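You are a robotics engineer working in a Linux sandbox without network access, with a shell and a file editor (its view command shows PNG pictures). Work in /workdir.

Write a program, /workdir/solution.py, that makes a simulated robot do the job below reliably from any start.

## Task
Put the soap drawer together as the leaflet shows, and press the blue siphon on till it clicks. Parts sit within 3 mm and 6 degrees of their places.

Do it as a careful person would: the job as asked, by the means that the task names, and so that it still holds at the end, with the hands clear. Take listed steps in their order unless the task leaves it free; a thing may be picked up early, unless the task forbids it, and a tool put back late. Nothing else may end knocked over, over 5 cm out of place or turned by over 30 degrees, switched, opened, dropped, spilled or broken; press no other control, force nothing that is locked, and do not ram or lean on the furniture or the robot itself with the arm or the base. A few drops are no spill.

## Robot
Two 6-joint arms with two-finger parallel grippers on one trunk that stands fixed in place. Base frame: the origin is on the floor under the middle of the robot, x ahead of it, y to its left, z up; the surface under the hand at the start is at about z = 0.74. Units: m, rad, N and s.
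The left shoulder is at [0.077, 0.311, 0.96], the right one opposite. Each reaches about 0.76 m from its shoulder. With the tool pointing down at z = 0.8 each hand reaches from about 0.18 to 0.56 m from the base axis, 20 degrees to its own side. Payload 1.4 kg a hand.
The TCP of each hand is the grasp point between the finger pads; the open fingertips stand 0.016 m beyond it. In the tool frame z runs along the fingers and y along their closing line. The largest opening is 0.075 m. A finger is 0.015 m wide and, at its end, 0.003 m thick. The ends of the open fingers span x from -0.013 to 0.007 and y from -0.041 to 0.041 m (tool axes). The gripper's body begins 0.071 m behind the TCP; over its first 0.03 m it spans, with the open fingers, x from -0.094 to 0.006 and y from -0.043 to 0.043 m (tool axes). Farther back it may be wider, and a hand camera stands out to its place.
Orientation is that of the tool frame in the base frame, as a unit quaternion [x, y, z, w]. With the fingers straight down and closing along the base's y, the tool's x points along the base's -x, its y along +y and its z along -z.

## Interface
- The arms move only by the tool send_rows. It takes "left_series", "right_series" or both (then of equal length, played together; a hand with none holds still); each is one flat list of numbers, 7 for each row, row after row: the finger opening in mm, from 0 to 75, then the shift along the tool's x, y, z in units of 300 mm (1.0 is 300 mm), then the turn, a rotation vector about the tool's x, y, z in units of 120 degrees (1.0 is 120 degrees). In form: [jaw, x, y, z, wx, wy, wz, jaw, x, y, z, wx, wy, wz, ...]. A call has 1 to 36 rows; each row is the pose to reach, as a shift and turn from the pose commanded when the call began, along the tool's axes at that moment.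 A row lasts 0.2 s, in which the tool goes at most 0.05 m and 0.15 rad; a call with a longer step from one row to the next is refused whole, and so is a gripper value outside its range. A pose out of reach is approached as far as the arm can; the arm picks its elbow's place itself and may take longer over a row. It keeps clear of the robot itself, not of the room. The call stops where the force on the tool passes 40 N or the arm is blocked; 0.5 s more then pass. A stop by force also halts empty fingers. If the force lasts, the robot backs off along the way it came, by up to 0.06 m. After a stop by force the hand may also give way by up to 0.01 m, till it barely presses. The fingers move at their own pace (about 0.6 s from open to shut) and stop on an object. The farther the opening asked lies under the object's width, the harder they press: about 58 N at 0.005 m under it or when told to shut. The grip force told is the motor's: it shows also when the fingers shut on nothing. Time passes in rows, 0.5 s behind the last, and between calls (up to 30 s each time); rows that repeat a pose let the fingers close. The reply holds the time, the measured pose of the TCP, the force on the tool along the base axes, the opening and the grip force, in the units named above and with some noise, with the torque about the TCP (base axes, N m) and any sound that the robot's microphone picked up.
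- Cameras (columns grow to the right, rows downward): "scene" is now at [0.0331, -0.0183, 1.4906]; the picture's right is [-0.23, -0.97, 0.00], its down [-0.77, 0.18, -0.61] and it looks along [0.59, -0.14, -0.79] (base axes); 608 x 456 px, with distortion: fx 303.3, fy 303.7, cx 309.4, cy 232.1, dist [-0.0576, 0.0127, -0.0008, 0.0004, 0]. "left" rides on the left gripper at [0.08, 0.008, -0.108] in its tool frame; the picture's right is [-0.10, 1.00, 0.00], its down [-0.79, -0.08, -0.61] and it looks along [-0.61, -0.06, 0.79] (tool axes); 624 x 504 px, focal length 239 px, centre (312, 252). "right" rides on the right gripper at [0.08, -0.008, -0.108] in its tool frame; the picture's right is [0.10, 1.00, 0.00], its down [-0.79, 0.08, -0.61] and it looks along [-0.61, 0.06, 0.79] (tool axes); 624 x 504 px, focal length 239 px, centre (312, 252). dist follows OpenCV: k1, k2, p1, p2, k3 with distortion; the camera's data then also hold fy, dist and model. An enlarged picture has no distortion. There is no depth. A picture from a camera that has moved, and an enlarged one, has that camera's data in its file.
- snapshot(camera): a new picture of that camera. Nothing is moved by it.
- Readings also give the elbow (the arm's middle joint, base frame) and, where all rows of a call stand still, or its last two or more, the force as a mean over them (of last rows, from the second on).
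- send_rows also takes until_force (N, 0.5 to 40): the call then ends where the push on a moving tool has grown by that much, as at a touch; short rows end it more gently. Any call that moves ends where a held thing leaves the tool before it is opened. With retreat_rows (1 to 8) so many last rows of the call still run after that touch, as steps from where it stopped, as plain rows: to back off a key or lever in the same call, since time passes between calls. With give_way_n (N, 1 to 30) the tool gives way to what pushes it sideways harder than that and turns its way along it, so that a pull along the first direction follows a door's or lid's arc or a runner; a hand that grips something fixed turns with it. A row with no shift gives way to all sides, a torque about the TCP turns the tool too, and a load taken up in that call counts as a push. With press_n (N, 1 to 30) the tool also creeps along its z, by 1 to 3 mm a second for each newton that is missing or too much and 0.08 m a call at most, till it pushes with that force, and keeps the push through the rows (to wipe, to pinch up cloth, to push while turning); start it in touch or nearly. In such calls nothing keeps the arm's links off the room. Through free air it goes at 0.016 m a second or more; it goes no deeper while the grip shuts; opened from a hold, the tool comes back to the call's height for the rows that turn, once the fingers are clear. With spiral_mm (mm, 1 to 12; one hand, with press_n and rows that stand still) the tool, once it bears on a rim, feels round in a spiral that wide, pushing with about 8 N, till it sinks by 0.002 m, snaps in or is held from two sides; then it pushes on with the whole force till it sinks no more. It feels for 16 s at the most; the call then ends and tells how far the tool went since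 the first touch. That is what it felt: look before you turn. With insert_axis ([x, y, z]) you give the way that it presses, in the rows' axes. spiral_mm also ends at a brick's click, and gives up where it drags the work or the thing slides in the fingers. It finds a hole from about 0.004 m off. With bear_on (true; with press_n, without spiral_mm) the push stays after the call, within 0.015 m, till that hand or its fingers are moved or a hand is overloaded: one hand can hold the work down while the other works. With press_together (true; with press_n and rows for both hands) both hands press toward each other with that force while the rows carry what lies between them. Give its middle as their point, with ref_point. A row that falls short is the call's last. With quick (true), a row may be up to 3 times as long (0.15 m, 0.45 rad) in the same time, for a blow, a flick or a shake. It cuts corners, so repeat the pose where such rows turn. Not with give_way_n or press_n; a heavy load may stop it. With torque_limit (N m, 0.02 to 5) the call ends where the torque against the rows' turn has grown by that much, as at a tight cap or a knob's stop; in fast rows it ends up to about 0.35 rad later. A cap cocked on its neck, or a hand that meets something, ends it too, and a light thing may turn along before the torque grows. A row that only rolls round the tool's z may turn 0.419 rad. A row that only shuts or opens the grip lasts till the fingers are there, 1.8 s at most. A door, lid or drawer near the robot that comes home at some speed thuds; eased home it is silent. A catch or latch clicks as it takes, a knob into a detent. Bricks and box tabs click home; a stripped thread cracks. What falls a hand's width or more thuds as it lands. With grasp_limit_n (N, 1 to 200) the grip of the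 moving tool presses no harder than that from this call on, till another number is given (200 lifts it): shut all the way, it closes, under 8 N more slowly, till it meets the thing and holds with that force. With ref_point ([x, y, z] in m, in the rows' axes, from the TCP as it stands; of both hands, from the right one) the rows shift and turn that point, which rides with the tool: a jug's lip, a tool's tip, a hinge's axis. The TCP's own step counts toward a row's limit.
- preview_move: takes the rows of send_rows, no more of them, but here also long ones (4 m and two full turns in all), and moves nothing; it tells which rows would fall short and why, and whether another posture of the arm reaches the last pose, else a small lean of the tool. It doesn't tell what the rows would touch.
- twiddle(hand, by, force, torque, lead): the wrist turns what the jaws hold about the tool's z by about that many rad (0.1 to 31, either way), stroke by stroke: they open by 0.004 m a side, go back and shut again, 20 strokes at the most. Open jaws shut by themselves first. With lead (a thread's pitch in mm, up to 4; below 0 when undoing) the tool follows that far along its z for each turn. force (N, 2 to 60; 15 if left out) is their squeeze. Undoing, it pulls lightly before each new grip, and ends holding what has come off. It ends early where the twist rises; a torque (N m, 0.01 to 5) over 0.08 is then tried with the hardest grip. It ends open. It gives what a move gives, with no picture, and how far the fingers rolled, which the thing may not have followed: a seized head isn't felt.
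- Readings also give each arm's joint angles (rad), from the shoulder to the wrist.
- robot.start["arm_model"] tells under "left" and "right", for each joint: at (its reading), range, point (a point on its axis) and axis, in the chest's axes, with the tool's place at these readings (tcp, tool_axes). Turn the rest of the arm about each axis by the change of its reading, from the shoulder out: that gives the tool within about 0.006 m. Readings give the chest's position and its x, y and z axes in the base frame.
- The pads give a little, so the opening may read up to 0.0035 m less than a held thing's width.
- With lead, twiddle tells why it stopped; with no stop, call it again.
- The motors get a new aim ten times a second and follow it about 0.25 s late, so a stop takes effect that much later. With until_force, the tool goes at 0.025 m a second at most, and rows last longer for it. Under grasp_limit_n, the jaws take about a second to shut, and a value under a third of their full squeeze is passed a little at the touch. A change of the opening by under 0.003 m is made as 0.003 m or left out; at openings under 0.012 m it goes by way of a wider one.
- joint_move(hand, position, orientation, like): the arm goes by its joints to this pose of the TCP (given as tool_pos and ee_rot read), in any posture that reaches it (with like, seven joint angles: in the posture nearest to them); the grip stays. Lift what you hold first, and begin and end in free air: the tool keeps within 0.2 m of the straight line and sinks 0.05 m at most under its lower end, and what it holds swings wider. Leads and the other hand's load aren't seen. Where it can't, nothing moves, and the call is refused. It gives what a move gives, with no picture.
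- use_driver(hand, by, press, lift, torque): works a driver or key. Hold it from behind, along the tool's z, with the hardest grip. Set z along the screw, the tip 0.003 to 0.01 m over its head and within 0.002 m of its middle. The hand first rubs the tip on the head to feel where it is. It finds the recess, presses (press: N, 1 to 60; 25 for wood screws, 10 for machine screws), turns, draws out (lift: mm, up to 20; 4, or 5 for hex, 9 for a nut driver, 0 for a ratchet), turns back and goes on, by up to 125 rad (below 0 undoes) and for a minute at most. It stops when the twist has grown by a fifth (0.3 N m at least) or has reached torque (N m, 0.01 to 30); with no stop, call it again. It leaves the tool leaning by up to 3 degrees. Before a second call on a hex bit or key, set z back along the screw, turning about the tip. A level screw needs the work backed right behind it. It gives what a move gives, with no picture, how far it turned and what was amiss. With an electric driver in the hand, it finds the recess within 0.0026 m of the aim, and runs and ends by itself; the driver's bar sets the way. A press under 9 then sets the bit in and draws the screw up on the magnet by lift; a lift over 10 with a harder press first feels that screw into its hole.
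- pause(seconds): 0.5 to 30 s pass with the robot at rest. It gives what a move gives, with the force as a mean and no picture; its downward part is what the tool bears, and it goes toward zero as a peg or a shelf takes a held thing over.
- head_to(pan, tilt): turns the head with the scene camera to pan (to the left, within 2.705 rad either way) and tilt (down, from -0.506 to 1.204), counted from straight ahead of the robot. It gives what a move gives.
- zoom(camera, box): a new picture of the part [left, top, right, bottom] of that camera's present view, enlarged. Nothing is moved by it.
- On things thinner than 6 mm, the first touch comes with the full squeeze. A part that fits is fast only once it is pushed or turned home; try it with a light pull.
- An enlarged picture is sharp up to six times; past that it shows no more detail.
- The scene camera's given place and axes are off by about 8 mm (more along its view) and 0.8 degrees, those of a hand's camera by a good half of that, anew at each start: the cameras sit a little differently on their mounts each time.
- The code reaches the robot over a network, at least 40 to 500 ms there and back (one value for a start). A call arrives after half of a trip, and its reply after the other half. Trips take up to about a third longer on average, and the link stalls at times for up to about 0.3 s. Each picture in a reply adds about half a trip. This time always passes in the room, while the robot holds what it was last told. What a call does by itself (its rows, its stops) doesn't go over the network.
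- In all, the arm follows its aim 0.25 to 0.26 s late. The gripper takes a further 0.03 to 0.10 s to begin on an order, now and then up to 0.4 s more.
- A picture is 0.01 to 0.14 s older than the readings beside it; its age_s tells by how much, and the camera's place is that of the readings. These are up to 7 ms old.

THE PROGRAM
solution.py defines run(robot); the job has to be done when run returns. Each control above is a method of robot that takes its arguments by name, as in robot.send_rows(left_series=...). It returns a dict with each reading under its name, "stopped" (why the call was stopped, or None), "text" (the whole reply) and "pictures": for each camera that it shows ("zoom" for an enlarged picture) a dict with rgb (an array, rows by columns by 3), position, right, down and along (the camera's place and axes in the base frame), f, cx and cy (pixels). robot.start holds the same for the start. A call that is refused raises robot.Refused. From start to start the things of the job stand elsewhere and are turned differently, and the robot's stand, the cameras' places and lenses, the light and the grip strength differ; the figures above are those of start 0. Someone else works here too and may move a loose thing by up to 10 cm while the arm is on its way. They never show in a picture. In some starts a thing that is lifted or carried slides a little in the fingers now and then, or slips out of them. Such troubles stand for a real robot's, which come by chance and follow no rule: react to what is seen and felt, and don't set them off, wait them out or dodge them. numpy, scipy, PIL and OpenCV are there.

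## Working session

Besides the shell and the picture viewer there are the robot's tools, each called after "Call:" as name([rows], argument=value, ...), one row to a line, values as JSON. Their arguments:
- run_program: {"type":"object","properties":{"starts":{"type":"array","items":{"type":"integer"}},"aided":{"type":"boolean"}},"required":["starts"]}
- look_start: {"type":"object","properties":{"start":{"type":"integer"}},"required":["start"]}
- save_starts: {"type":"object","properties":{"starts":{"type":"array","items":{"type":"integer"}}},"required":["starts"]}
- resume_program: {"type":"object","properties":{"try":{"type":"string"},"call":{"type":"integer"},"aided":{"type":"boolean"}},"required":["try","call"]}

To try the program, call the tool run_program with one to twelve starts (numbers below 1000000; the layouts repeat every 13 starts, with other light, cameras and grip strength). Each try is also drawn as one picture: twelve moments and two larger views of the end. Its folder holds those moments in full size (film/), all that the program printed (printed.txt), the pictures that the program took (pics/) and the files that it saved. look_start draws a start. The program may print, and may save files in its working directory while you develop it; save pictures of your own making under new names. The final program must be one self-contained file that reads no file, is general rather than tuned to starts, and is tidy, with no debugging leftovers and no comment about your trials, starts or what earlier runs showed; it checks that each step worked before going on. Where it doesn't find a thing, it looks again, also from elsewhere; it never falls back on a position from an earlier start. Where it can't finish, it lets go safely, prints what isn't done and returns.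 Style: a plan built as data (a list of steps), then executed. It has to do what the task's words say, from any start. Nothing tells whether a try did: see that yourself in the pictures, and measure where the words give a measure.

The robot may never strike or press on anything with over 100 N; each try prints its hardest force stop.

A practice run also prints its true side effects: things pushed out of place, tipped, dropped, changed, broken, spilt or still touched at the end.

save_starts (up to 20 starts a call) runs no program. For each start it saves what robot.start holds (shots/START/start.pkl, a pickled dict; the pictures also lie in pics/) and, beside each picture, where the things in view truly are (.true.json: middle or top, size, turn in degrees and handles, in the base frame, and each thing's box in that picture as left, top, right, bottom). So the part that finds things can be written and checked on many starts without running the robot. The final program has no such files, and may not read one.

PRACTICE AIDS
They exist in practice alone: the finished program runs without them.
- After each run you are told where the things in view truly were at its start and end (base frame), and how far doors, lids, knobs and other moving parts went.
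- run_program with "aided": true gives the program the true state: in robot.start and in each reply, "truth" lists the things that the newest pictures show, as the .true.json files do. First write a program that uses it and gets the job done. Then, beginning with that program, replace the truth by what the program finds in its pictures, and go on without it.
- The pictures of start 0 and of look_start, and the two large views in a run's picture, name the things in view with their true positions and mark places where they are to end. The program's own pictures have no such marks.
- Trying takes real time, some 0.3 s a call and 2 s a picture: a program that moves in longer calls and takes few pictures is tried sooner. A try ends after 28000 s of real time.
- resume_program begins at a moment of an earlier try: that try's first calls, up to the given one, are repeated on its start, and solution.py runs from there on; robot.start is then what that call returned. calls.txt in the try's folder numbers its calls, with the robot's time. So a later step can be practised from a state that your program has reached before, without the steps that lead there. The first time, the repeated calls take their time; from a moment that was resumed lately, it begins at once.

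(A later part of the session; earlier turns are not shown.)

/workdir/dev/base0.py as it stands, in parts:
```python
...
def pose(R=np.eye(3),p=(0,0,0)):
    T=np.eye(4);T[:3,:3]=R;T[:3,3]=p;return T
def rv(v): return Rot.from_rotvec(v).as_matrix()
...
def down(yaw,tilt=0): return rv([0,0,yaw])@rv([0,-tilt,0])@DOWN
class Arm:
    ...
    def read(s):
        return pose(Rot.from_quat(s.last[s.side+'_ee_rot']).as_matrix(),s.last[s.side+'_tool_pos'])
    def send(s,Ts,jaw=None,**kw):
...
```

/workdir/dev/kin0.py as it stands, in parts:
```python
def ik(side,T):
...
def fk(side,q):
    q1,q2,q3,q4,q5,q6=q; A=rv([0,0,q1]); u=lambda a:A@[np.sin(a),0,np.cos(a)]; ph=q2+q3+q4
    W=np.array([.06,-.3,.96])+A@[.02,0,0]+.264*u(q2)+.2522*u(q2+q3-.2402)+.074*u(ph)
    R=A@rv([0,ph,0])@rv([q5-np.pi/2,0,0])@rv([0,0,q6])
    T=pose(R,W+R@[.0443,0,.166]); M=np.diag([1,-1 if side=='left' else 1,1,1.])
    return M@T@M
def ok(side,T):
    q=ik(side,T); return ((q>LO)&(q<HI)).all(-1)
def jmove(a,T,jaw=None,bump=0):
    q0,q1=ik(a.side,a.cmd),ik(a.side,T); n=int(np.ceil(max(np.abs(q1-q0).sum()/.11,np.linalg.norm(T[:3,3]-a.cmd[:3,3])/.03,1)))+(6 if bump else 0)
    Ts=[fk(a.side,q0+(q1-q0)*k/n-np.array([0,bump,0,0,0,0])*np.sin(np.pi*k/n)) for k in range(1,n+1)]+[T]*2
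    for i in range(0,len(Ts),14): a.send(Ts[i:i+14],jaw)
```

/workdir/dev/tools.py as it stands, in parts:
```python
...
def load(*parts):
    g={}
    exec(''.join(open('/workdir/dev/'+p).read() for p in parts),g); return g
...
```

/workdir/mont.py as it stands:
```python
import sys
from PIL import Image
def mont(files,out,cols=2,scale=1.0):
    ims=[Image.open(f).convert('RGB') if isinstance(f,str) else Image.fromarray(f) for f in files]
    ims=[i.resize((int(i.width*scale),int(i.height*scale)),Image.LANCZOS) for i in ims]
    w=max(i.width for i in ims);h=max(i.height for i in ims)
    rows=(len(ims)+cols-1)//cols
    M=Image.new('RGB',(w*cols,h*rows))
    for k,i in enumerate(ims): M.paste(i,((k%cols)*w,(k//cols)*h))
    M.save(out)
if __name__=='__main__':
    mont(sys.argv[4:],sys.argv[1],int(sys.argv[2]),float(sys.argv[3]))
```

```bash
cd /workdir; cat dev/kin0.py dev/base0.py dev/tools.py; cat solution.py | tail -50
```

```text
def ik(side,T):
    T=np.asarray(T); m=np.array([1,-1 if side=='left' else 1,1.])
    x,z,p=T[...,:3,0]*m,T[...,:3,2]*m,T[...,:3,3]*m
    W=p-.166*z-.0443*x-[.06,-.3,.96]
    q1=np.arctan2(W[...,1],W[...,0]); r=np.stack([np.cos(q1),np.sin(q1),0*q1],-1); n=np.stack([-np.sin(q1),np.cos(q1),0*q1],-1)
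    dot=lambda a,b:(a*b).sum(-1)
    de=-np.arcsin(np.clip(dot(z,n),-1,1)); ph=np.arctan2(dot(z,r),z[...,2])%(2*np.pi)
    a=np.hypot(W[...,0],W[...,1])-.02-.074*np.sin(ph); b=W[...,2]-.074*np.cos(ph)
    c=(a*a+b*b-.264**2-.2522**2)/(2*.264*.2522); e=np.arccos(np.clip(c,-1,1))
    q2=np.arctan2(a,b)-np.arctan2(.2522*np.sin(e),.264+.2522*np.cos(e)); q3=e+.2402
    x0=r*np.cos(ph)[...,None]-np.array([0,0,1.])*np.sin(ph)[...,None]
    q6=np.arctan2(dot(np.cross(x0,x),z),dot(x0,x))
    return np.stack([q1,q2,np.where(c>1,.24-(c-1),q3),ph-q2-q3,de+np.pi/2,q6],-1)
LO=np.array([-2.4,-1.4,.55,-1.45,.15,-1.95]);HI=np.array([2.4,2.0,2.9,1.45,3.0,1.95])
def fk(side,q):
    q1,q2,q3,q4,q5,q6=q; A=rv([0,0,q1]); u=lambda a:A@[np.sin(a),0,np.cos(a)]; ph=q2+q3+q4
    W=np.array([.06,-.3,.96])+A@[.02,0,0]+.264*u(q2)+.2522*u(q2+q3-.2402)+.074*u(ph)
    R=A@rv([0,ph,0])@rv([q5-np.pi/2,0,0])@rv([0,0,q6])
    T=pose(R,W+R@[.0443,0,.166]); M=np.diag([1,-1 if side=='left' else 1,1,1.])
    return M@T@M
def ok(side,T):
    q=ik(side,T); return ((q>LO)&(q<HI)).all(-1)
def jmove(a,T,jaw=None,bump=0):
    q0,q1=ik(a.side,a.cmd),ik(a.side,T); n=int(np.ceil(max(np.abs(q1-q0).sum()/.11,np.linalg.norm(T[:3,3]-a.cmd[:3,3])/.03,1)))+(6 if bump else 0)
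    Ts=[fk(a.side,q0+(q1-q0)*k/n-np.array([0,bump,0,0,0,0])*np.sin(np.pi*k/n)) for k in range(1,n+1)]+[T]*2
    for i in range(0,len(Ts),14): a.send(Ts[i:i+14],jaw)
import numpy as np, pickle, time
from scipy.spatial.transform import Rotation as Rot
np.set_printoptions(precision=4,suppress=True,linewidth=200)
def pose(R=np.eye(3),p=(0,0,0)):
    T=np.eye(4);T[:3,:3]=R;T[:3,3]=p;return T
def rv(v): return Rot.from_rotvec(v).as_matrix()
def lg(R): return Rot.from_matrix(R).as_rotvec()
inv=np.linalg.inv
DOWN=np.diag([-1.,1,-1])
def down(yaw,tilt=0): return rv([0,0,yaw])@rv([0,-tilt,0])@DOWN
class Arm:
    def __init__(s,robot,side):
        s.robot,s.side=robot,side; s.last=robot.start; s.cmd=s.read(); s.jaw=75
    def read(s):
        return pose(Rot.from_quat(s.last[s.side+'_ee_rot']).as_matrix(),s.last[s.side+'_tool_pos'])
    def send(s,Ts,jaw=None,**kw):
        if jaw is not None: s.jaw=jaw
        rows=[]
        for T in Ts:
            D=inv(s.cmd)@T
            rows+=[s.jaw,*(D[:3,3]/.3),*(lg(D[:3,:3])/np.radians(120))]
        s.last=s.robot.send_rows(**{s.side+'_series':[float(x) for x in rows]},**kw)
        s.cmd=Ts[-1].copy()
        if s.last['stopped']: print('STOP',s.last['stopped'])
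        return s.last
    def move(s,T,jaw=None,step=.03,hold=0,**kw):
        w=lg(T[:3,:3]@s.cmd[:3,:3].T); d=T[:3,3]-s.cmd[:3,3]
        n=int(max(1,np.ceil(max(np.linalg.norm(d)/step,np.linalg.norm(w)/.12))))
        Ts=[pose(rv(w*k/n)@s.cmd[:3,:3],s.cmd[:3,3]+d*k/n) for k in range(1,n+1)]+[T]*hold
        for i in range(0,len(Ts),16): r=s.send(Ts[i:i+16],jaw,**kw)
        return r
def proj(p,X):
    d=np.asarray(X)-p['position']; x=d@p['right']/(d@p['along']); y=d@p['down']/(d@p['along'])
    if 'dist' in p:
        k1,k2,p1,p2,k3=p['dist']; r2=x*x+y*y; g=1+k1*r2+k2*r2*r2
        x,y=x*g+2*p1*x*y+p2*(r2+2*x*x),y*g+p1*(r2+2*y*y)+2*p2*x*y
    return np.stack([p['f']*x+p['cx'],p.get('fy',p['f'])*y+p['cy']],-1)
def zoom_at(robot,cam,p,X,w):
    u,v=proj(p,X); H,W=p['rgb'].shape[:2]; h=w*H/W
    u=np.clip(u,w/2,W-w/2);v=np.clip(v,h/2,H-h/2)
    return robot.zoom(camera=cam,box=[float(u-w/2),float(v-h/2),float(u+w/2),float(v+h/2)])['pictures']['zoom']
import pickle,sys,time,glob
import numpy as np,cv2
sys.path.insert(0,'/workdir')
from mont import mont
np.set_printoptions(precision=4,suppress=True,linewidth=200)
def load(*parts):
    g={}
    exec(''.join(open('/workdir/dev/'+p).read() for p in parts),g); return g
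def campose(p):
    from scipy.spatial.transform import Rotation
    T=np.eye(4);T[:3,:3]=Rotation.from_matrix(np.c_[p['right'],p['down'],p['along']]).as_matrix();T[:3,3]=p['position'];return T
def overlay(g,view,sel,bodies,scale=1,gamma=.8):
    im=cv2.resize(np.clip((view.rgb/255.)**gamma*255,0,255).astype(np.uint8),None,fx=scale,fy=scale,interpolation=cv2.INTER_CUBIC)
    for b in sel:
        p=g['Probe'](view,b,bodies,5,count=1200)
        for u,a in zip(p.pixels,p.agreement()):
            cv2.circle(im,tuple(int(round(x)) for x in ((u+.5)*scale-.5)*8),6,(0,255,0) if a>.4 else (255,0,0),-1,cv2.LINE_AA,3)
    return im
def ortho(g,views,org,ax,ay,xr,yr,res,occl,q=50,front=None):
    """views: list of (View, body Frame, [bodies]); plane in body mm"""
    xs=np.arange(xr[0],xr[1],res)+res/2; ys=np.arange(yr[1],yr[0],-res)-res/2
    P=(np.array(org)+xs[None,:,None]*np.array(ax)+ys[:,None,None]*np.array(ay))*1e-3
    st=[]
    for v,b,bodies in views:
        eye=v.camera.T[:3,3]; e=g['place'](np.linalg.inv(b.T),eye); d=g['unit'](e-P.mean((0,1)))
        if front is not None and d@front<.3: continue
        W=g['place'](b.T,P); px=v.pixels(W); im=v.read(px)
        sub=W[::6,::6].reshape(-1,3); dep,_,_=g['render'](v,v.pixels(sub),bodies)
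        vis=(dep>np.linalg.norm(sub-eye,axis=1)-occl).reshape(W[::6,::6].shape[:2]).astype(np.uint8)
        vis=cv2.resize(vis,P.shape[1::-1],interpolation=cv2.INTER_NEAREST)>0
        im[~(vis&v.inside(px,1))]=np.nan; st.append(im/np.percentile(v.rgb,97)*220)
    import warnings; warnings.simplefilter('ignore')
    im=np.nan_to_num(np.nanmean(st,0)); 
    lo,hi=np.percentile(im[im>0],[.5,99.8]); im=np.clip((im-lo)/(hi-lo)*255,0,255).astype(np.uint8).copy()
    for x in range(int(np.ceil(xr[0])),int(xr[1])+1):
        u=int((x-xr[0])/res); cv2.line(im,(u,0),(u,14 if x%5==0 else 6),(255,255,0),1)
        if x%5==0: im[::6,min(u,im.shape[1]-1)]=(255,0,0)
        if x%10==0: cv2.putText(im,str(x),(u+2,26),0,.45,(0,255,255),1)
    for y in range(int(np.ceil(yr[0])),int(yr[1])+1):
        u=int((yr[1]-y)/res); cv2.line(im,(0,u),(14 if y%5==0 else 6,u),(255,255,0),1)
        if y%5==0: im[min(u,im.shape[0]-1),::6]=(255,0,0)
        if y%10==0: cv2.putText(im,str(y),(15,u-2),0,.45,(0,255,255),1)
    return im
        for i in range(0,len(Ts),16): r=s.send(Ts[i:i+16],jaw,**kw)
        return r
def proj(p,X):
    d=np.asarray(X)-p['position']; x=d@p['right']/(d@p['along']); y=d@p['down']/(d@p['along'])
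    if 'dist' in p:
        k1,k2,p1,p2,k3=p['dist']; r2=x*x+y*y; g=1+k1*r2+k2*r2*r2
        x,y=x*g+2*p1*x*y+p2*(r2+2*x*x),y*g+p1*(r2+2*y*y)+2*p2*x*y
    return np.stack([p['f']*x+p['cx'],p.get('fy',p['f'])*y+p['cy']],-1)
def zoom_at(robot,cam,p,X,w):
    u,v=proj(p,X); H,W=p['rgb'].shape[:2]; h=w*H/W
    u=np.clip(u,w/2,W-w/2);v=np.clip(v,h/2,H-h/2)
    return robot.zoom(camera=cam,box=[float(u-w/2),float(v-h/2),float(u+w/2),float(v+h/2)])['pictures']['zoom']
def ik(side,T):
    T=np.asarray(T); m=np.array([1,-1 if side=='left' else 1,1.])
    x,z,p=T[...,:3,0]*m,T[...,:3,2]*m,T[...,:3,3]*m
    W=p-.166*z-.0443*x-[.06,-.3,.96]
    q1=np.arctan2(W[...,1],W[...,0]); r=np.stack([np.cos(q1),np.sin(q1),0*q1],-1); n=np.stack([-np.sin(q1),np.cos(q1),0*q1],-1)
    dot=lambda a,b:(a*b).sum(-1)
    de=-np.arcsin(np.clip(dot(z,n),-1,1)); ph=np.arctan2(dot(z,r),z[...,2])%(2*np.pi)
    a=np.hypot(W[...,0],W[...,1])-.02-.074*np.sin(ph); b=W[...,2]-.074*np.cos(ph)
    c=(a*a+b*b-.264**2-.2522**2)/(2*.264*.2522); e=np.arccos(np.clip(c,-1,1))
    q2=np.arctan2(a,b)-np.arctan2(.2522*np.sin(e),.264+.2522*np.cos(e)); q3=e+.2402
    x0=r*np.cos(ph)[...,None]-np.array([0,0,1.])*np.sin(ph)[...,None]
    q6=np.arctan2(dot(np.cross(x0,x),z),dot(x0,x))
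    return np.stack([q1,q2,np.where(c>1,.24-(c-1),q3),ph-q2-q3,de+np.pi/2,q6],-1)
LO=np.array([-2.4,-1.4,.55,-1.45,.15,-1.95]);HI=np.array([2.4,2.0,2.9,1.45,3.0,1.95])
def fk(side,q):
    q1,q2,q3,q4,q5,q6=q; A=rv([0,0,q1]); u=lambda a:A@[np.sin(a),0,np.cos(a)]; ph=q2+q3+q4
    W=np.array([.06,-.3,.96])+A@[.02,0,0]+.264*u(q2)+.2522*u(q2+q3-.2402)+.074*u(ph)
    R=A@rv([0,ph,0])@rv([q5-np.pi/2,0,0])@rv([0,0,q6])
    T=pose(R,W+R@[.0443,0,.166]); M=np.diag([1,-1 if side=='left' else 1,1,1.])
    return M@T@M
def ok(side,T):
    q=ik(side,T); return ((q>LO)&(q<HI)).all(-1)
def jmove(a,T,jaw=None,bump=0):
    q0,q1=ik(a.side,a.cmd),ik(a.side,T); n=int(np.ceil(max(np.abs(q1-q0).sum()/.11,np.linalg.norm(T[:3,3]-a.cmd[:3,3])/.03,1)))+(6 if bump else 0)
    Ts=[fk(a.side,q0+(q1-q0)*k/n-np.array([0,bump,0,0,0,0])*np.sin(np.pi*k/n)) for k in range(1,n+1)]+[T]*2
    for i in range(0,len(Ts),14): a.send(Ts[i:i+14],jaw)
def run(robot):
    A={s:Arm(robot,s) for s in('left','right')}
    park={s:pose(down(sg*1.0),[.17,sg*.58,1.0]) for s,sg in(('left',1),('right',-1))}
    for s in A: jmove(A[s],park[s])
    robot.head_to(pan=0,tilt=.98)
    r=robot.snapshot(camera='scene'); sc=r['pictures']['scene']; TT={t['name']:t for t in r['truth']}
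    px=proj(sc,np.array([[x,y,z] for x in(.17,.8) for y in(-.46,.46) for z in(.74,.8)]))
    lo,hi=px.min(0),px.max(0)
    w=(hi[0]-lo[0])/3; h=(hi[1]-lo[1])/2
    tiles=[robot.zoom(camera='scene',box=[float(v) for v in(lo[0]+i*w-4,lo[1]+j*h-4,lo[0]+i*w+w+4,lo[1]+j*h+h+4)])['pictures']['zoom'] for i in range(3) for j in range(2)]
    out=dict(truth=TT,scene=sc,tiles=tiles,leaflet=zoom_at(robot,'scene',sc,[.85,0,.85],200),siphon=zoom_at(robot,'scene',sc,TT['siphon']['centre'],100))
    pickle.dump(out,open('data.pkl','wb'))
```

```bash
cd /workdir; ls runs/007_start17 runs/007_start17/pics; cat runs/007_start17/printed.txt | head; cat runs/007_start17/pics/000_scene.json; echo; cat runs/007_start22/pics/000_scene.json; echo; cat runs/007_start16/pics/000_scene.json; cat runs/007_start17/calls.txt; cat dev/t3.py
python -c "
import pickle
for s in range(13):
    d=pickle.load(open(f'shots/{s}/start.pkl','rb')); p=d['pictures']['scene']
    print(s,p['position'].round(3) if hasattr(p['position'],'round') else p['position'],p['along'],p['f'],p['rgb'].shape,d.get('head pan, tilt'),d['chest position'], d['left_tool_pos'])
print(d.keys())
"
```

```text
runs/007_start17:
calls.txt
film
film.png
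pics
printed.txt
solution.py

runs/007_start17/pics:
000_left.json
000_left.png
000_right.json
000_right.png
000_scene.json
000_scene.png
Traceback (most recent call last):
  File "solution.py", line 72, in run
    robot.head_to(pan=0,tilt=.98)
    ~~~~~~~~~~~~~^^^^^^^^^^^^^^^^
{"position": [-0.2223, -0.4984, 2.0733], "right": [0.7874, -0.6164, 0.0], "down": [-0.3711, -0.4741, -0.7984], "along": [0.4921, 0.6287, -0.6021], "f": 346.5, "cx": 309.4, "cy": 232.1, "fy": 347.0, "dist": [-0.0576, 0.0127, -0.0008, 0.0004, 0], "model": "radial", "age_s": 0.038}
{"position": [-0.4422, -1.4446, 1.5905], "right": [0.8401, -0.5425, 0.0], "down": [-0.1556, -0.241, -0.958], "along": [0.5196, 0.8048, -0.2869], "f": 581.5, "cx": 309.4, "cy": 232.1, "fy": 582.3, "dist": [-0.0576, 0.0127, -0.0008, 0.0004, 0], "model": "radial", "age_s": 0.073}
{"position": [0.022, -0.0052, 1.4771], "right": [-0.0773, -0.997, 0.0], "down": [-0.8869, 0.0687, -0.4567], "along": [0.4554, -0.0353, -0.8896], "f": 336.9, "cx": 309.4, "cy": 232.1, "fy": 337.4, "dist": [-0.0576, 0.0127, -0.0008, 0.0004, 0], "model": "radial", "age_s": 0.132}1 3.5 s send_rows
2 5.6 s send_rows
3 9.2 s send_rows
4 10.2 s send_rows
from tools import *
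g=load('p1_geometry.py','p2_models.py','p3_vision.py'); globals().update(g)
FLAT=spread([.004,.004,.0001],[.05,.05,2])
SH=dict(tray=tray_shape(),gauge=plate_shape(GREEN),divider=plate_shape(GREY),cover=cover_shape(),front=front_shape(),siphon=siphon_shape(),block=block_shape())
def truth_pose(n,T):
    t=T[dict(tray='soap drawer tray',gauge='liquid gauge',divider='drawer divider',cover='softener cover',front='drawer front',siphon='siphon',block='liquid gauge')[n]]
    c=np.array(t['centre']);R=spin(z=t['yaw']*DEG)
    if n=='block': c=(c+T['drawer divider']['centre'])/2-R[:3,0]*.0013; c[2]=.753
    if n=='siphon': R=R@spin(y=np.pi/2)
    if n in('gauge','divider'): R=R@spin(y=2*DEG)
    return shift(*c)@R@shift(*-SH[n].middle)
ZN={'soap drawer tray':['tray'],'slotted block':['block','gauge','divider'],'softener cover':['cover'],'drawer front':['front'],'siphon':['siphon']}
def setup():
  V=[]
  for st in(0,3,6,9):
    D=pickle.load(open(f'/workdir/runs/006_start{st}/data.pkl','rb'))
    B={n:Frame(n,SH[n],truth_pose(n,D['truth'])) for n in SH}; al=list(B.values())
    sc=Frame('scene',None,campose(D['scene'])); S=[(View(D['zoom'][k],sc),B[n]) for k in ZN for n in ZN[k]]
    fit([(View(D['scene'],sc),b) for b in al],al,{sc:spread(.008,.8)},(12,5))
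    r=fit(S,al,{sc:spread(.008,.8),**{b:spread([.0005,.0005,.0001],[.1,.1,.5]) for b in al}},(12,5,4))
    print(st,{b.name:round(float(x[0]),2) for b,x in r.items()})
    for v,b in S: V.append(dict(st=st,v=v,b=b,al=al,free=None))
    for w in D['views']:
        tool=Frame('tool',hand_shape(75,4),w['read'].copy()); cam=Frame('cam',None,inv(w['read'])@campose(w['pic']),tool)
        v0=View(w['pic'],cam);r=fit([(v0,b) for b in al],al+[tool],{tool:spread(.008,3)},(30,12,5),96)
        v=View(w['zoom'],cam);bs=[B[n] for n in ZN[w['name']]]
        r2=fit([(v,b) for b in bs]+[(v0,b) for b in al],al+[tool],{tool:spread(.003,1)},(12,5,4))
        for b in bs: V.append(dict(st=st,v=v,v0=v0,b=b,al=al+[tool],free=tool,w=w,sc=r2[b][0]))
  return V
if __name__=='__main__':
    V=setup()
    ims=[]
    for n,ks in(('front',(1,2,5,7,10,14)),('cover',(1,4)),('gauge',(1,6)),('siphon',(2,8))):
        L=[x for x in V if x['b'].name==n]; print(n,np.round([x.get('sc',0) for x in L],1))
        for k in ks: x=L[k]; ims.append(overlay(g,x['v'],x['al'][:7],x['al'],gamma=.6 if n=='front' else .9))
    mont(ims,'/tmp/a.png',4,.8)
0 [ 0.033 -0.018  1.491] [ 0.5944 -0.1373 -0.7923] 303.3 (456, 608, 3) [-0.227, 0.915] [-0.0, -0.0001, 0.9599] [0.2585, 0.4669, 0.9685]
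1 [ 0.021 -0.007  1.476] [ 0.4415 -0.0465 -0.8961] 272.5 (456, 608, 3) [-0.105, 1.11] [0.0001, 0.0, 0.96] [0.2706, 0.4474, 1.0199]
2 [ 0.026 -0.006  1.481] [ 0.5029 -0.0406 -0.8634] 291.9 (456, 608, 3) [-0.08, 1.042] [0.0001, 0.0002, 0.96] [0.2716, 0.4426, 0.9684]
3 [ 0.016 -0.007  1.472] [ 0.389  -0.0414 -0.9203] 312.4 (456, 608, 3) [-0.106, 1.169] [-0.0002, 0.0001, 0.96] [0.2587, 0.4602, 0.9924]
4 [0.036 0.008 1.492] [ 0.6242  0.0592 -0.7791] 268.4 (456, 608, 3) [0.094, 0.894] [-0.0001, -0.0001, 0.9599] [0.2988, 0.1491, 1.0228]
5 [0.034 0.016 1.492] [ 0.6112  0.1238 -0.7817] 313.3 (456, 608, 3) [0.201, 0.897] [0.0001, -0.0001, 0.9599] [0.3039, 0.1382, 0.9695]
6 [0.024 0.006 1.479] [ 0.4794  0.0436 -0.8765] 270.8 (456, 608, 3) [0.091, 1.068] [0.0001, 0.0001, 0.96] [0.2899, 0.4206, 0.9681]
7 [0.033 0.016 1.49 ] [ 0.5948  0.1229 -0.7944] 305.1 (456, 608, 3) [0.204, 0.918] [0.0001, -0.0001, 0.96] [0.3219, 0.093, 0.9697]
8 [0.024 0.024 1.483] [ 0.4983  0.1681 -0.8505] 282.5 (456, 608, 3) [0.325, 1.018] [-0.0001, 0.0, 0.96] [0.2976, 0.155, 0.9686]
9 [ 0.025 -0.005  1.48 ] [ 0.4949 -0.035  -0.8682] 321.1 (456, 608, 3) [-0.07, 1.052] [0.0, -0.0, 0.96] [0.3092, 0.1273, 0.9695]
10 [ 0.03  -0.006  1.485] [ 0.5502 -0.0472 -0.8337] 323.0 (456, 608, 3) [-0.086, 0.986] [0.0002, 0.0, 0.96] [0.3159, 0.1085, 0.9697]
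11 [0.028 0.024 1.487] [ 0.5432  0.1755 -0.821 ] 268.1 (456, 608, 3) [0.312, 0.963] [-0.0, 0.0001, 0.9601] [0.294, 0.1576, 1.0085]
12 [ 2.100e-02 -1.000e-03  1.476e+00] [ 0.4468 -0.0082 -0.8946] 323.7 (456, 608, 3) [-0.019, 1.108] [0.0001, -0.0, 0.9599] [0.346, 0.1896, 0.9697]
dict_keys(['stopped', 'text', 'time_s', 'left_tool_pos', 'left_ee_rot', 'left_contact_force', 'left_ft_torque', 'left_opening', 'left_gripper_force', 'left_joint angles', 'left_elbow', 'right_tool_pos', 'right_ee_rot', 'right_contact_force', 'right_ft_torque', 'right_opening', 'right_gripper_force', 'right_joint angles', 'right_elbow', 'chest position', 'chest axes', 'head pan, tilt', 'pictures', 'arm_model'])
```

```bash
cd /workdir; python -c "
from mont import mont
mont(['runs/007_start17/pics/000_scene.png','runs/007_start22/pics/000_scene.png','runs/007_start16/pics/000_scene.png','runs/007_start14/pics/000_scene.png'],'/tmp/a.png',2,1.2)
"; for s in 14 15 16 18 19 20 21 23 24 25; do cut -c1-200 runs/007_start$s/pics/000_scene.json; echo; done
```

```text
{"position": [0.0342, -0.0132, 1.4909], "right": [-0.1633, -0.9866, 0.0], "down": [-0.7798, 0.129, -0.6125], "along": [0.6043, -0.1, -0.7904], "f": 258.5, "cx": 309.4, "cy": 232.1, "fy": 258.9, "dist"

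{"position": [0.021, -0.0238, 1.4798], "right": [-0.335, -0.9422, 0.0], "down": [-0.8206, 0.2918, -0.4913], "along": [0.4629, -0.1646, -0.871], "f": 281.7, "cx": 309.4, "cy": 232.1, "fy": 282.1, "dist

{"position": [0.022, -0.0052, 1.4771], "right": [-0.0773, -0.997, 0.0], "down": [-0.8869, 0.0687, -0.4567], "along": [0.4554, -0.0353, -0.8896], "f": 336.9, "cx": 309.4, "cy": 232.1, "fy": 337.4, "dis

{"position": [0.0375, 0.0135, 1.4953], "right": [0.1593, -0.9872, 0.0], "down": [-0.747, -0.1206, -0.6538], "along": [0.6455, 0.1042, -0.7567], "f": 274.9, "cx": 309.4, "cy": 232.1, "fy": 275.3, "dist

{"position": [0.0243, -0.0102, 1.4796], "right": [-0.1433, -0.9897, 0.0], "down": [-0.8632, 0.125, -0.4892], "along": [0.4841, -0.0701, -0.8722], "f": 339.3, "cx": 309.4, "cy": 232.1, "fy": 339.8, "di

{"position": [0.0327, 0.0156, 1.4896], "right": [0.1945, -0.9809, 0.0], "down": [-0.785, -0.1556, -0.5997], "along": [0.5882, 0.1166, -0.8002], "f": 254.0, "cx": 309.4, "cy": 232.1, "fy": 254.4, "dist

{"position": [0.028, 0.0262, 1.4875], "right": [0.334, -0.9426, 0.0], "down": [-0.769, -0.2725, -0.5782], "along": [0.545, 0.1931, -0.8159], "f": 307.6, "cx": 309.4, "cy": 232.1, "fy": 308.0, "dist": 

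{"position": [0.0282, 0.0008, 1.4828], "right": [0.0106, -0.9999, 0.0], "down": [-0.8499, -0.009, -0.5269], "along": [0.5268, 0.0056, -0.85], "f": 285.7, "cx": 309.4, "cy": 232.1, "fy": 286.1, "dist":

{"position": [0.032, -0.0091, 1.4876], "right": [-0.116, -0.9933, 0.0], "down": [-0.81, 0.0946, -0.5788], "along": [0.5749, -0.0671, -0.8155], "f": 335.4, "cx": 309.4, "cy": 232.1, "fy": 335.9, "dist"

{"position": [0.0135, 0.0048, 1.4704], "right": [0.0795, -0.9968, 0.0], "down": [-0.9291, -0.0741, -0.3624], "along": [0.3612, 0.0288, -0.932], "f": 255.4, "cx": 309.4, "cy": 232.1, "fy": 255.7, "dist
```

View /tmp/a.png

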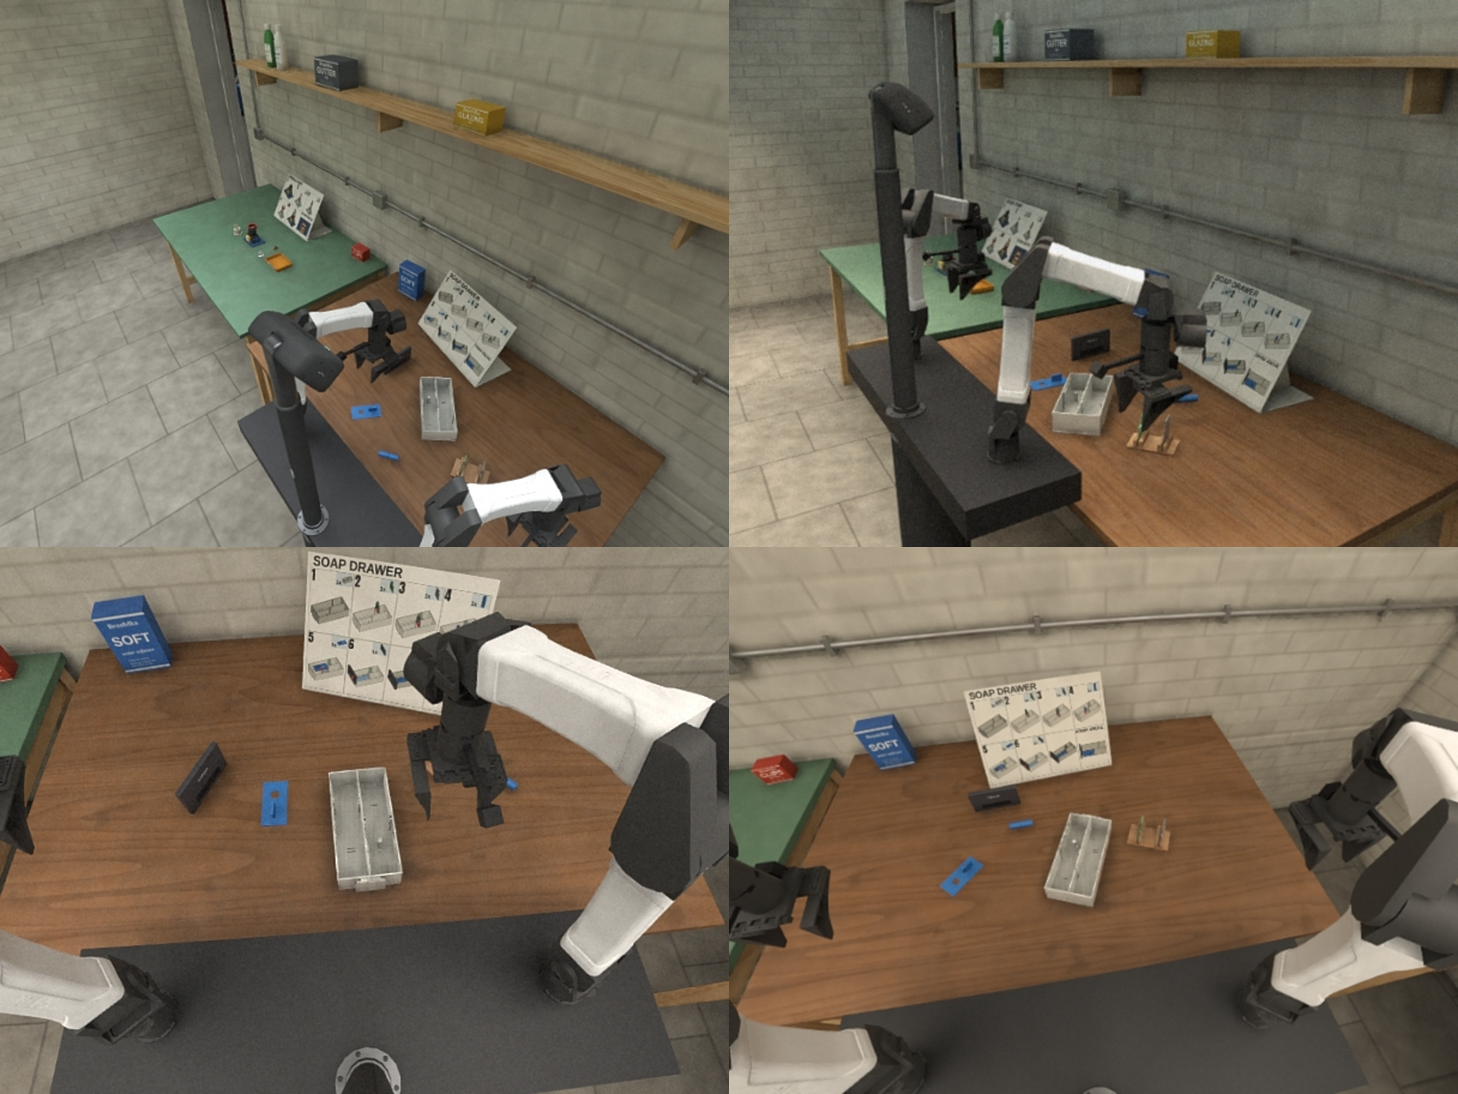

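Call:
save_starts(starts=[17,22,26,27,28,29,30,31,32,33,34,35,36,37,38,39,40,41,42,43])

```text
shots/17: start.pkl, pics/000_scene.true.json, pics/000_right.true.json, pics/000_left.true.json
shots/22: start.pkl, pics/000_scene.true.json, pics/000_right.true.json, pics/000_left.true.json
shots/26: start.pkl, pics/000_scene.true.json, pics/000_right.true.json, pics/000_left.true.json
shots/27: start.pkl, pics/000_scene.true.json, pics/000_right.true.json, pics/000_left.true.json
shots/28: start.pkl, pics/000_scene.true.json, pics/000_right.true.json, pics/000_left.true.json
shots/29: start.pkl, pics/000_scene.true.json, pics/000_right.true.json, pics/000_left.true.json
shots/30: start.pkl, pics/000_scene.true.json, pics/000_right.true.json, pics/000_left.true.json
shots/31: start.pkl, pics/000_scene.true.json, pics/000_right.true.json, pics/000_left.true.json
shots/32: start.pkl, pics/000_scene.true.json, pics/000_right.true.json, pics/000_left.true.json
shots/33: start.pkl, pics/000_scene.true.json, pics/000_right.true.json, pics/000_left.true.json
shots/34: start.pkl, pics/000_scene.true.json, pics/000_right.true.json, pics/000_left.true.json
shots/35: start.pkl, pics/000_scene.true.json, pics/000_right.true.json, pics/000_left.true.json
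shots/36: start.pkl, pics/000_scene.true.json, pics/000_right.true.json, pics/000_left.true.json
shots/37: start.pkl, pics/000_scene.true.json, pics/000_right.true.json, pics/000_left.true.json
shots/38: start.pkl, pics/000_scene.true.json, pics/000_right.true.json, pics/000_left.true.json
shots/39: start.pkl, pics/000_scene.true.json, pics/000_right.true.json, pics/000_left.true.json
shots/40: start.pkl, pics/000_scene.true.json, pics/000_right.true.json, pics/000_left.true.json
shots/41: start.pkl, pics/000_scene.true.json, pics/000_right.true.json, pics/000_left.true.json
shots/42: start.pkl, pics/000_scene.true.json, pics/000_right.true.json, pics/000_left.true.json
shots/43: start.pkl, pics/000_scene.true.json, pics/000_right.true.json, pics/000_left.true.json
```

Call:
save_starts(starts=[44,45,46,47,48,49,50,51,52,53,54,55,56,57,58,59,60,61,62,63])

```text
shots/44: start.pkl, pics/000_scene.true.json, pics/000_right.true.json, pics/000_left.true.json
shots/45: start.pkl, pics/000_scene.true.json, pics/000_right.true.json, pics/000_left.true.json
shots/46: start.pkl, pics/000_scene.true.json, pics/000_right.true.json, pics/000_left.true.json
shots/47: start.pkl, pics/000_scene.true.json, pics/000_right.true.json, pics/000_left.true.json
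shots/48: start.pkl, pics/000_scene.true.json, pics/000_right.true.json, pics/000_left.true.json
shots/49: start.pkl, pics/000_scene.true.json, pics/000_right.true.json, pics/000_left.true.json
shots/50: start.pkl, pics/000_scene.true.json, pics/000_right.true.json, pics/000_left.true.json
shots/51: start.pkl, pics/000_scene.true.json, pics/000_right.true.json, pics/000_left.true.json
shots/52: start.pkl, pics/000_scene.true.json, pics/000_right.true.json, pics/000_left.true.json
shots/53: start.pkl, pics/000_scene.true.json, pics/000_right.true.json, pics/000_left.true.json
shots/54: start.pkl, pics/000_scene.true.json, pics/000_right.true.json, pics/000_left.true.json
shots/55: start.pkl, pics/000_scene.true.json, pics/000_right.true.json, pics/000_left.true.json
shots/56: start.pkl, pics/000_scene.true.json, pics/000_right.true.json, pics/000_left.true.json
shots/57: start.pkl, pics/000_scene.true.json, pics/000_right.true.json, pics/000_left.true.json
shots/58: start.pkl, pics/000_scene.true.json, pics/000_right.true.json, pics/000_left.true.json
shots/59: start.pkl, pics/000_scene.true.json, pics/000_right.true.json, pics/000_left.true.json
shots/60: start.pkl, pics/000_scene.true.json, pics/000_right.true.json, pics/000_left.true.json
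shots/61: start.pkl, pics/000_scene.true.json, pics/000_right.true.json, pics/000_left.true.json
shots/62: start.pkl, pics/000_scene.true.json, pics/000_right.true.json, pics/000_left.true.json
shots/63: start.pkl, pics/000_scene.true.json, pics/000_right.true.json, pics/000_left.true.json
```

Call:
save_starts(starts=[64,65,66,67,68,69,70,71,72,73,74,75,76,77,78,79,80,81,82,83])

```text
shots/64: start.pkl, pics/000_scene.true.json, pics/000_right.true.json, pics/000_left.true.json
shots/65: start.pkl, pics/000_scene.true.json, pics/000_right.true.json, pics/000_left.true.json
shots/66: start.pkl, pics/000_scene.true.json, pics/000_right.true.json, pics/000_left.true.json
shots/67: start.pkl, pics/000_scene.true.json, pics/000_right.true.json, pics/000_left.true.json
shots/68: start.pkl, pics/000_scene.true.json, pics/000_right.true.json, pics/000_left.true.json
shots/69: start.pkl, pics/000_scene.true.json, pics/000_right.true.json, pics/000_left.true.json
shots/70: start.pkl, pics/000_scene.true.json, pics/000_right.true.json, pics/000_left.true.json
shots/71: start.pkl, pics/000_scene.true.json, pics/000_right.true.json, pics/000_left.true.json
shots/72: start.pkl, pics/000_scene.true.json, pics/000_right.true.json, pics/000_left.true.json
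shots/73: start.pkl, pics/000_scene.true.json, pics/000_right.true.json, pics/000_left.true.json
shots/74: start.pkl, pics/000_scene.true.json, pics/000_right.true.json, pics/000_left.true.json
shots/75: start.pkl, pics/000_scene.true.json, pics/000_right.true.json, pics/000_left.true.json
shots/76: start.pkl, pics/000_scene.true.json, pics/000_right.true.json, pics/000_left.true.json
shots/77: start.pkl, pics/000_scene.true.json, pics/000_right.true.json, pics/000_left.true.json
shots/78: start.pkl, pics/000_scene.true.json, pics/000_right.true.json, pics/000_left.true.json
shots/79: start.pkl, pics/000_scene.true.json, pics/000_right.true.json, pics/000_left.true.json
shots/80: start.pkl, pics/000_scene.true.json, pics/000_right.true.json, pics/000_left.true.json
shots/81: start.pkl, pics/000_scene.true.json, pics/000_right.true.json, pics/000_left.true.json
shots/82: start.pkl, pics/000_scene.true.json, pics/000_right.true.json, pics/000_left.true.json
shots/83: start.pkl, pics/000_scene.true.json, pics/000_right.true.json, pics/000_left.true.json
```

```bash
cd /workdir; python -c "
import pickle,os,numpy as np
from mont import mont
L=[]
for s in [17,22]+list(range(26,84)):
    d=pickle.load(open(f'shots/{s}/start.pkl','rb')); p=d['pictures']['scene']
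    if 'head pan, tilt' not in d or p['position'][0]<0 or p['position'][0]>.06:
        print(s,s%13,np.round(p['position'],2),p['f'],p['rgb'].shape,d.get('head pan, tilt'),list(d['pictures']),d['chest position']); L.append(p['rgb'])
mont(L[:16],'/tmp/a.png',4,.7)
print(pickle.load(open('shots/17/start.pkl','rb'))['text'][:1500])
"
```

```text
17 4 [-0.22 -0.5   2.07] 346.5 (456, 608, 3) None ['scene', 'right', 'left'] [-0.0001, -0.0001, 0.9601]
22 9 [-0.44 -1.44  1.59] 581.5 (456, 608, 3) None ['scene', 'right', 'left'] [-0.0, 0.0001, 0.9601]
35 9 [-0.3  -1.52  1.49] 581.5 (456, 608, 3) None ['scene', 'right', 'left'] [0.0, -0.0001, 0.96]
44 5 [-0.21 -0.49  2.15] 349.4 (456, 608, 3) None ['scene', 'right', 'left'] [0.0001, -0.0002, 0.96]
47 8 [-0.39 -0.88  2.01] 412.5 (456, 608, 3) None ['scene', 'right', 'left'] [0.0, 0.0001, 0.9599]
58 6 [-0.34 -1.5   1.65] 581.5 (456, 608, 3) None ['scene', 'right', 'left'] [0.0, 0.0002, 0.96]
59 7 [-0.27 -0.54  2.07] 364.3 (456, 608, 3) None ['scene', 'right', 'left'] [-0.0001, -0.0, 0.9599]
72 7 [-0.32 -0.9   2.14] 377.7 (456, 608, 3) None ['scene', 'right', 'left'] [0.0, 0.0001, 0.9599]
74 9 [-0.23 -0.92  2.14] 371.6 (456, 608, 3) None ['scene', 'right', 'left'] [-0.0002, -0.0002, 0.9601]
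75 10 [-0.21 -0.63  1.91] 310.1 (456, 608, 3) None ['scene', 'right', 'left'] [-0.0002, -0.0002, 0.9601]
83 5 [-0.16 -0.59  1.99] 288.9 (456, 608, 3) None ['scene', 'right', 'left'] [-0.0, 0.0002, 0.9601]
time_s: 0.0
left_tool_pos: [0.3231, 0.2287, 1.0027]
left_ee_rot: [0.003, 1.0, 0.001, 0.003]
left_contact_force: [0.1, -0.5, 0.6]
left_ft_torque: [0.0, 0.01, 0.0]
left_opening: 0.075
left_gripper_force: 0.0
left_joint angles: [0.23, 0.164, 0.0, 1.555, 1.417, 1.574, 0.225]
left_elbow: [0.122, 0.286, 1.2201]
right_tool_pos: [0.2835, -0.4274, 1.0138]
right_ee_rot: [0.002, 1.0, -0.004, -0.002]
right_contact_force: [0.0, 0.8, 1.1]
right_ft_torque: [-0.02, -0.04, -0.01]
right_opening: 0.075
right_gripper_force: 0.0
right_joint angles: [-0.44, 0.098, 0.0, 1.59, 1.454, 1.58, -0.436]
right_elbow: [0.101, -0.3192, 1.2232]
chest position: [-0.0001, -0.0001, 0.9601]
chest axes: [[1.0, 0.0, 0.0], [0.0, 1.0, 0.0], [0.0, 0.0, 1.0]]
```

View /tmp/a.png

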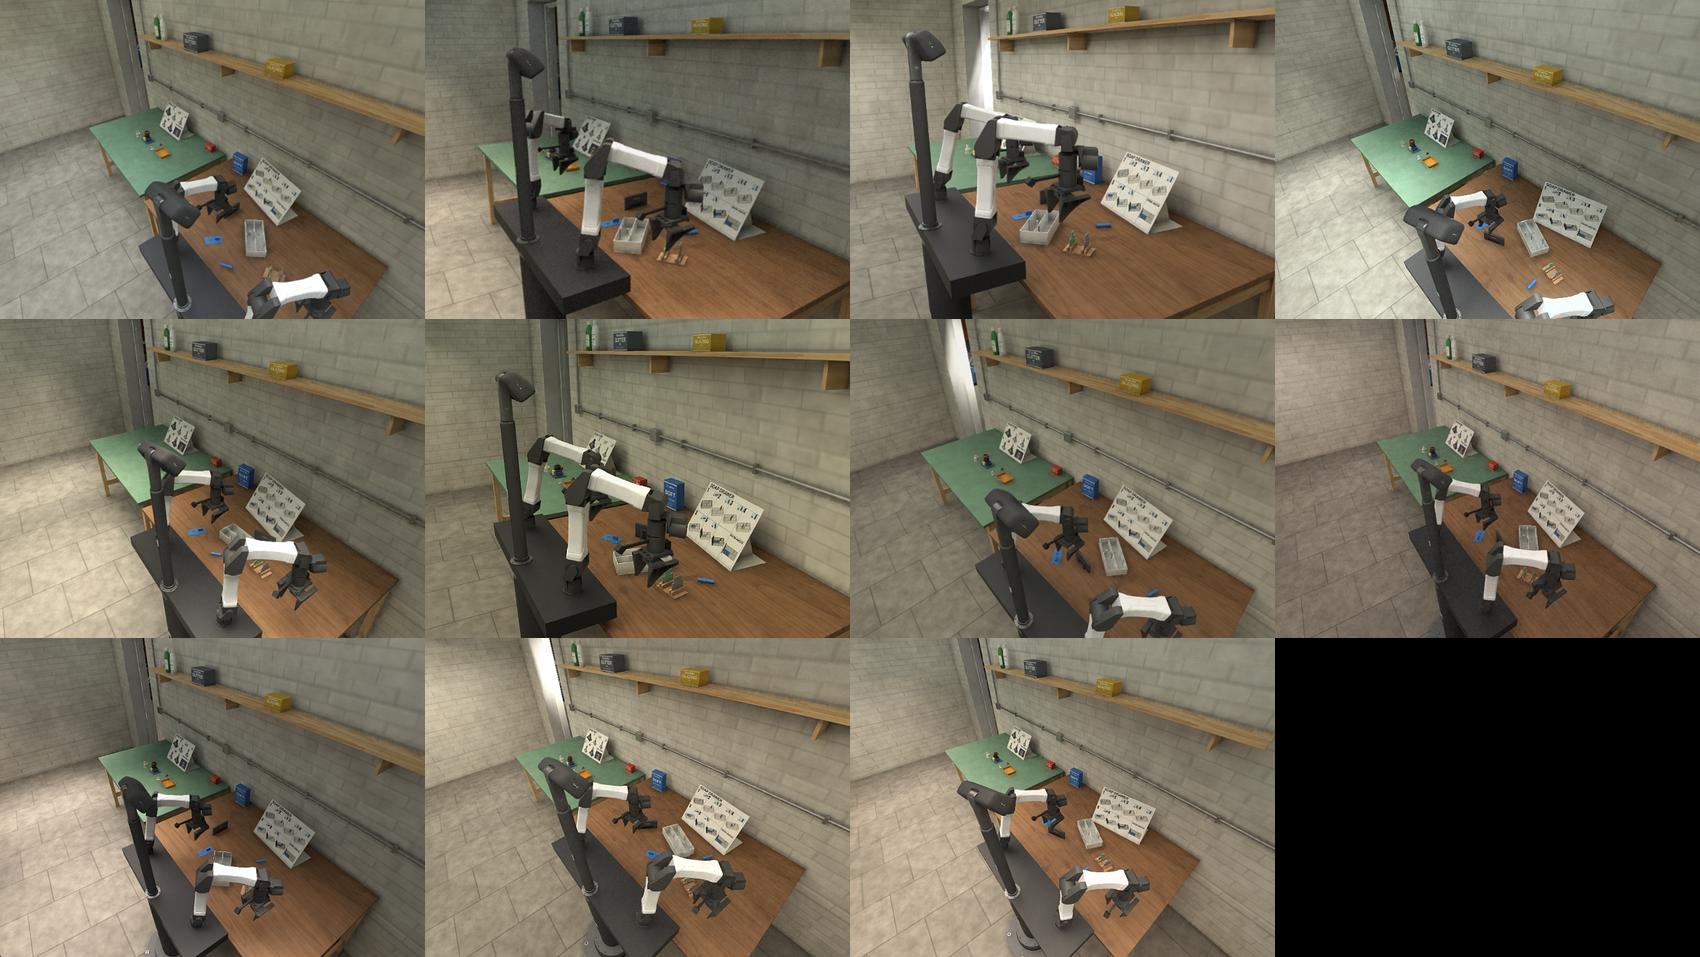

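```bash
cd /workdir/dev; cat > t8.py <<'E'
exec(open('base0.py').read()+open('kin0.py').read())
import itertools
cam=np.array([.08,-.008,-.108]); Rc=np.array([[.10,1,0],[-.79,.08,-.61],[-.61,.06,.79]]).T
pts=np.array([[x,y,.74] for x in(.22,.76) for y in(-.42,0,.42)])
out=[]
for q in itertools.product(np.arange(-.9,.41,.1),np.arange(-.6,.5,.1),np.arange(.6,2.2,.1),(1.2,1.4),np.arange(.8,2.3,.1),np.arange(-1.8,1.9,.2)):
    pass
    break
def gaze(eye,tg,off=.3):
    d=np.array(tg)-eye; d/=np.linalg.norm(d); y=np.cross([0,0,1],d); y/=np.linalg.norm(y); x=np.cross(y,d)
    R=np.c_[x,y,d]@rv([0,off,0]); return pose(R,eye-R@cam)
for eye in [(.2,-.3,1.15),(.2,-.3,1.2),(.22,-.36,1.15),(.25,-.4,1.1),(.25,-.4,1.15),(.3,-.42,1.1),(.3,-.45,1.05),(.2,-.25,1.2),(.25,-.25,1.2)]:
    T=gaze(np.array(eye),[.44,-.06,.74]); L=((pts-T[:3,3])@T[:3,:3]-cam)@Rc
    print(eye,T[:3,3],ik('right',T),ok('right',T),(239*L[:,:2]/L[:,2:]+[312,252]).round().astype(int).tolist())
E
python t8.py; cd ..; python -c "
from mont import mont
mont(['shots/17/pics/000_left.png','shots/17/pics/000_right.png'],'/tmp/a.png',2,1)"
```

```text
(0.2, -0.3, 1.15) [ 0.2758 -0.2129  1.0807] [ 0.3423 -0.2422  1.6278  1.3991  1.4065 -0.4134] True [[178, -443], [424, 121], [473, 233], [46, 124], [237, 230], [323, 277]]
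(0.2, -0.3, 1.2) [ 0.2729 -0.2158  1.1244] [ 0.3532 -0.1216  1.3239  1.6325  1.4324 -0.4108] False [[213, -303], [413, 122], [465, 232], [67, 126], [240, 230], [322, 280]]
(0.22, -0.36, 1.15) [ 0.2834 -0.26    1.086 ] [ 0.0765 -0.239   1.6011  1.4843  1.2439 -0.8125] False [[289, -399], [418, 140], [442, 240], [26, 86], [225, 218], [302, 269]]
(0.25, -0.4, 1.1) [ 0.3032 -0.2884  1.0466] [-0.1239 -0.2134  1.7565  1.3841  1.0881 -1.1321] True [[395, -512], [422, 154], [425, 242], [-27, 43], [211, 207], [286, 259]]
(0.25, -0.4, 1.15) [ 0.3014 -0.2917  1.0887] [-0.0946 -0.1386  1.506   1.5771  1.1527 -1.1138] False [[371, -348], [414, 153], [421, 244], [8, 51], [215, 209], [286, 264]]
(0.3, -0.42, 1.1) [ 0.3372 -0.3024  1.0461] [-0.165  -0.0317  1.5952  1.4614  1.0623 -1.3345] False [[509, -447], [417, 166], [405, 248], [-71, -20], [197, 199], [267, 257]]
(0.3, -0.45, 1.05) [ 0.3358 -0.3266  1.0097] [-0.321  -0.0153  1.7468  1.3929  0.9425 -1.5415] True [[578, -491], [418, 169], [401, 239], [-110, -29], [194, 192], [265, 244]]
(0.2, -0.25, 1.2) [ 0.2792 -0.1771  1.1191] [ 0.5081 -0.0191  1.2515  1.6256  1.5252 -0.155 ] False [[154, -304], [415, 105], [490, 223], [78, 151], [249, 240], [339, 287]]
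(0.25, -0.25, 1.2) [ 0.3168 -0.1719  1.1129] [ 0.4687  0.1682  1.0702  1.6855  1.5001 -0.309 ] False [[210, -366], [421, 115], [477, 241], [48, 123], [234, 241], [323, 298]]
```

View /tmp/a.png

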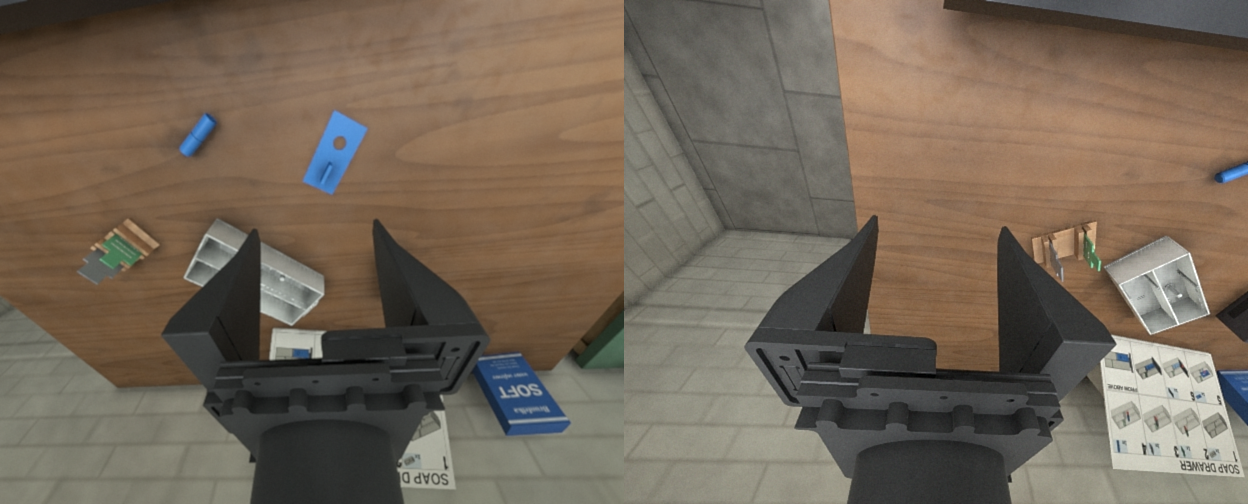

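```bash
cd /workdir/dev; cat > e6.py <<'E'
def gaze(side,tg,off=.2):
    sg=1 if side=='left' else -1
    cam=np.array([.08,sg*.008,-.108])
    for h in np.arange(1.2,.95,-.02):
        eye=np.array([.22,sg*.3,h])
        d=np.array(tg)-eye; d/=np.linalg.norm(d); y=np.cross([0,0,1],d); y/=np.linalg.norm(y); x=np.cross(y,d)
        R=np.c_[x,y,d]@rv([0,off,0]); T=pose(R,eye-R@cam)
        if ok(side,T): return T
def run(robot):
    A={s:Arm(robot,s) for s in('left','right')}
    out=dict(views=[],truth={})
    for x,y in((.58,.15),(.4,.15),(.45,-.1)):
        for s,sg in(('left',1),('right',-1)):
            T=gaze(s,[x,sg*y,.74]); jmove(A[s],T)
            r=robot.snapshot(camera=s); A[s].last=r
            out['truth'].update({t['name']:t for t in r['truth']})
            tiles=[robot.zoom(camera=s,box=[u,0,u+312,252])['pictures']['zoom'] for u in(0,312)]
            out['views'].append(dict(side=s,pic=r['pictures'][s],tiles=tiles,read=A[s].read(),cmd=T,q=r[s+'_joint angles']))
    log=[]
    a=A['right']; T0=pose(down(.5,.1),[.42,-.08,.9]); jmove(A['left'],gaze('left',[.58,.15,.74])); jmove(a,T0); q0=ik('right',T0)
    for j in range(6 if robot.start['left_tool_pos'][2]>1.0 else 0):
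        for d in (8,12,16,20,24,20,16,12,8,4,0,-4,-8,-12,-8,-4,0):
            q=q0.copy(); q[j]+=d*.001*(1 if j<3 else 3); r=a.send([fk('right',q)]*2)
            log.append((j,q,r['right_joint angles'],r['right_tool_pos']))
    out['log']=log
    pickle.dump(out,open('data.pkl','wb'))
E
cat base0.py kin0.py e6.py > ../solution.py
```

```text
(no output)
```

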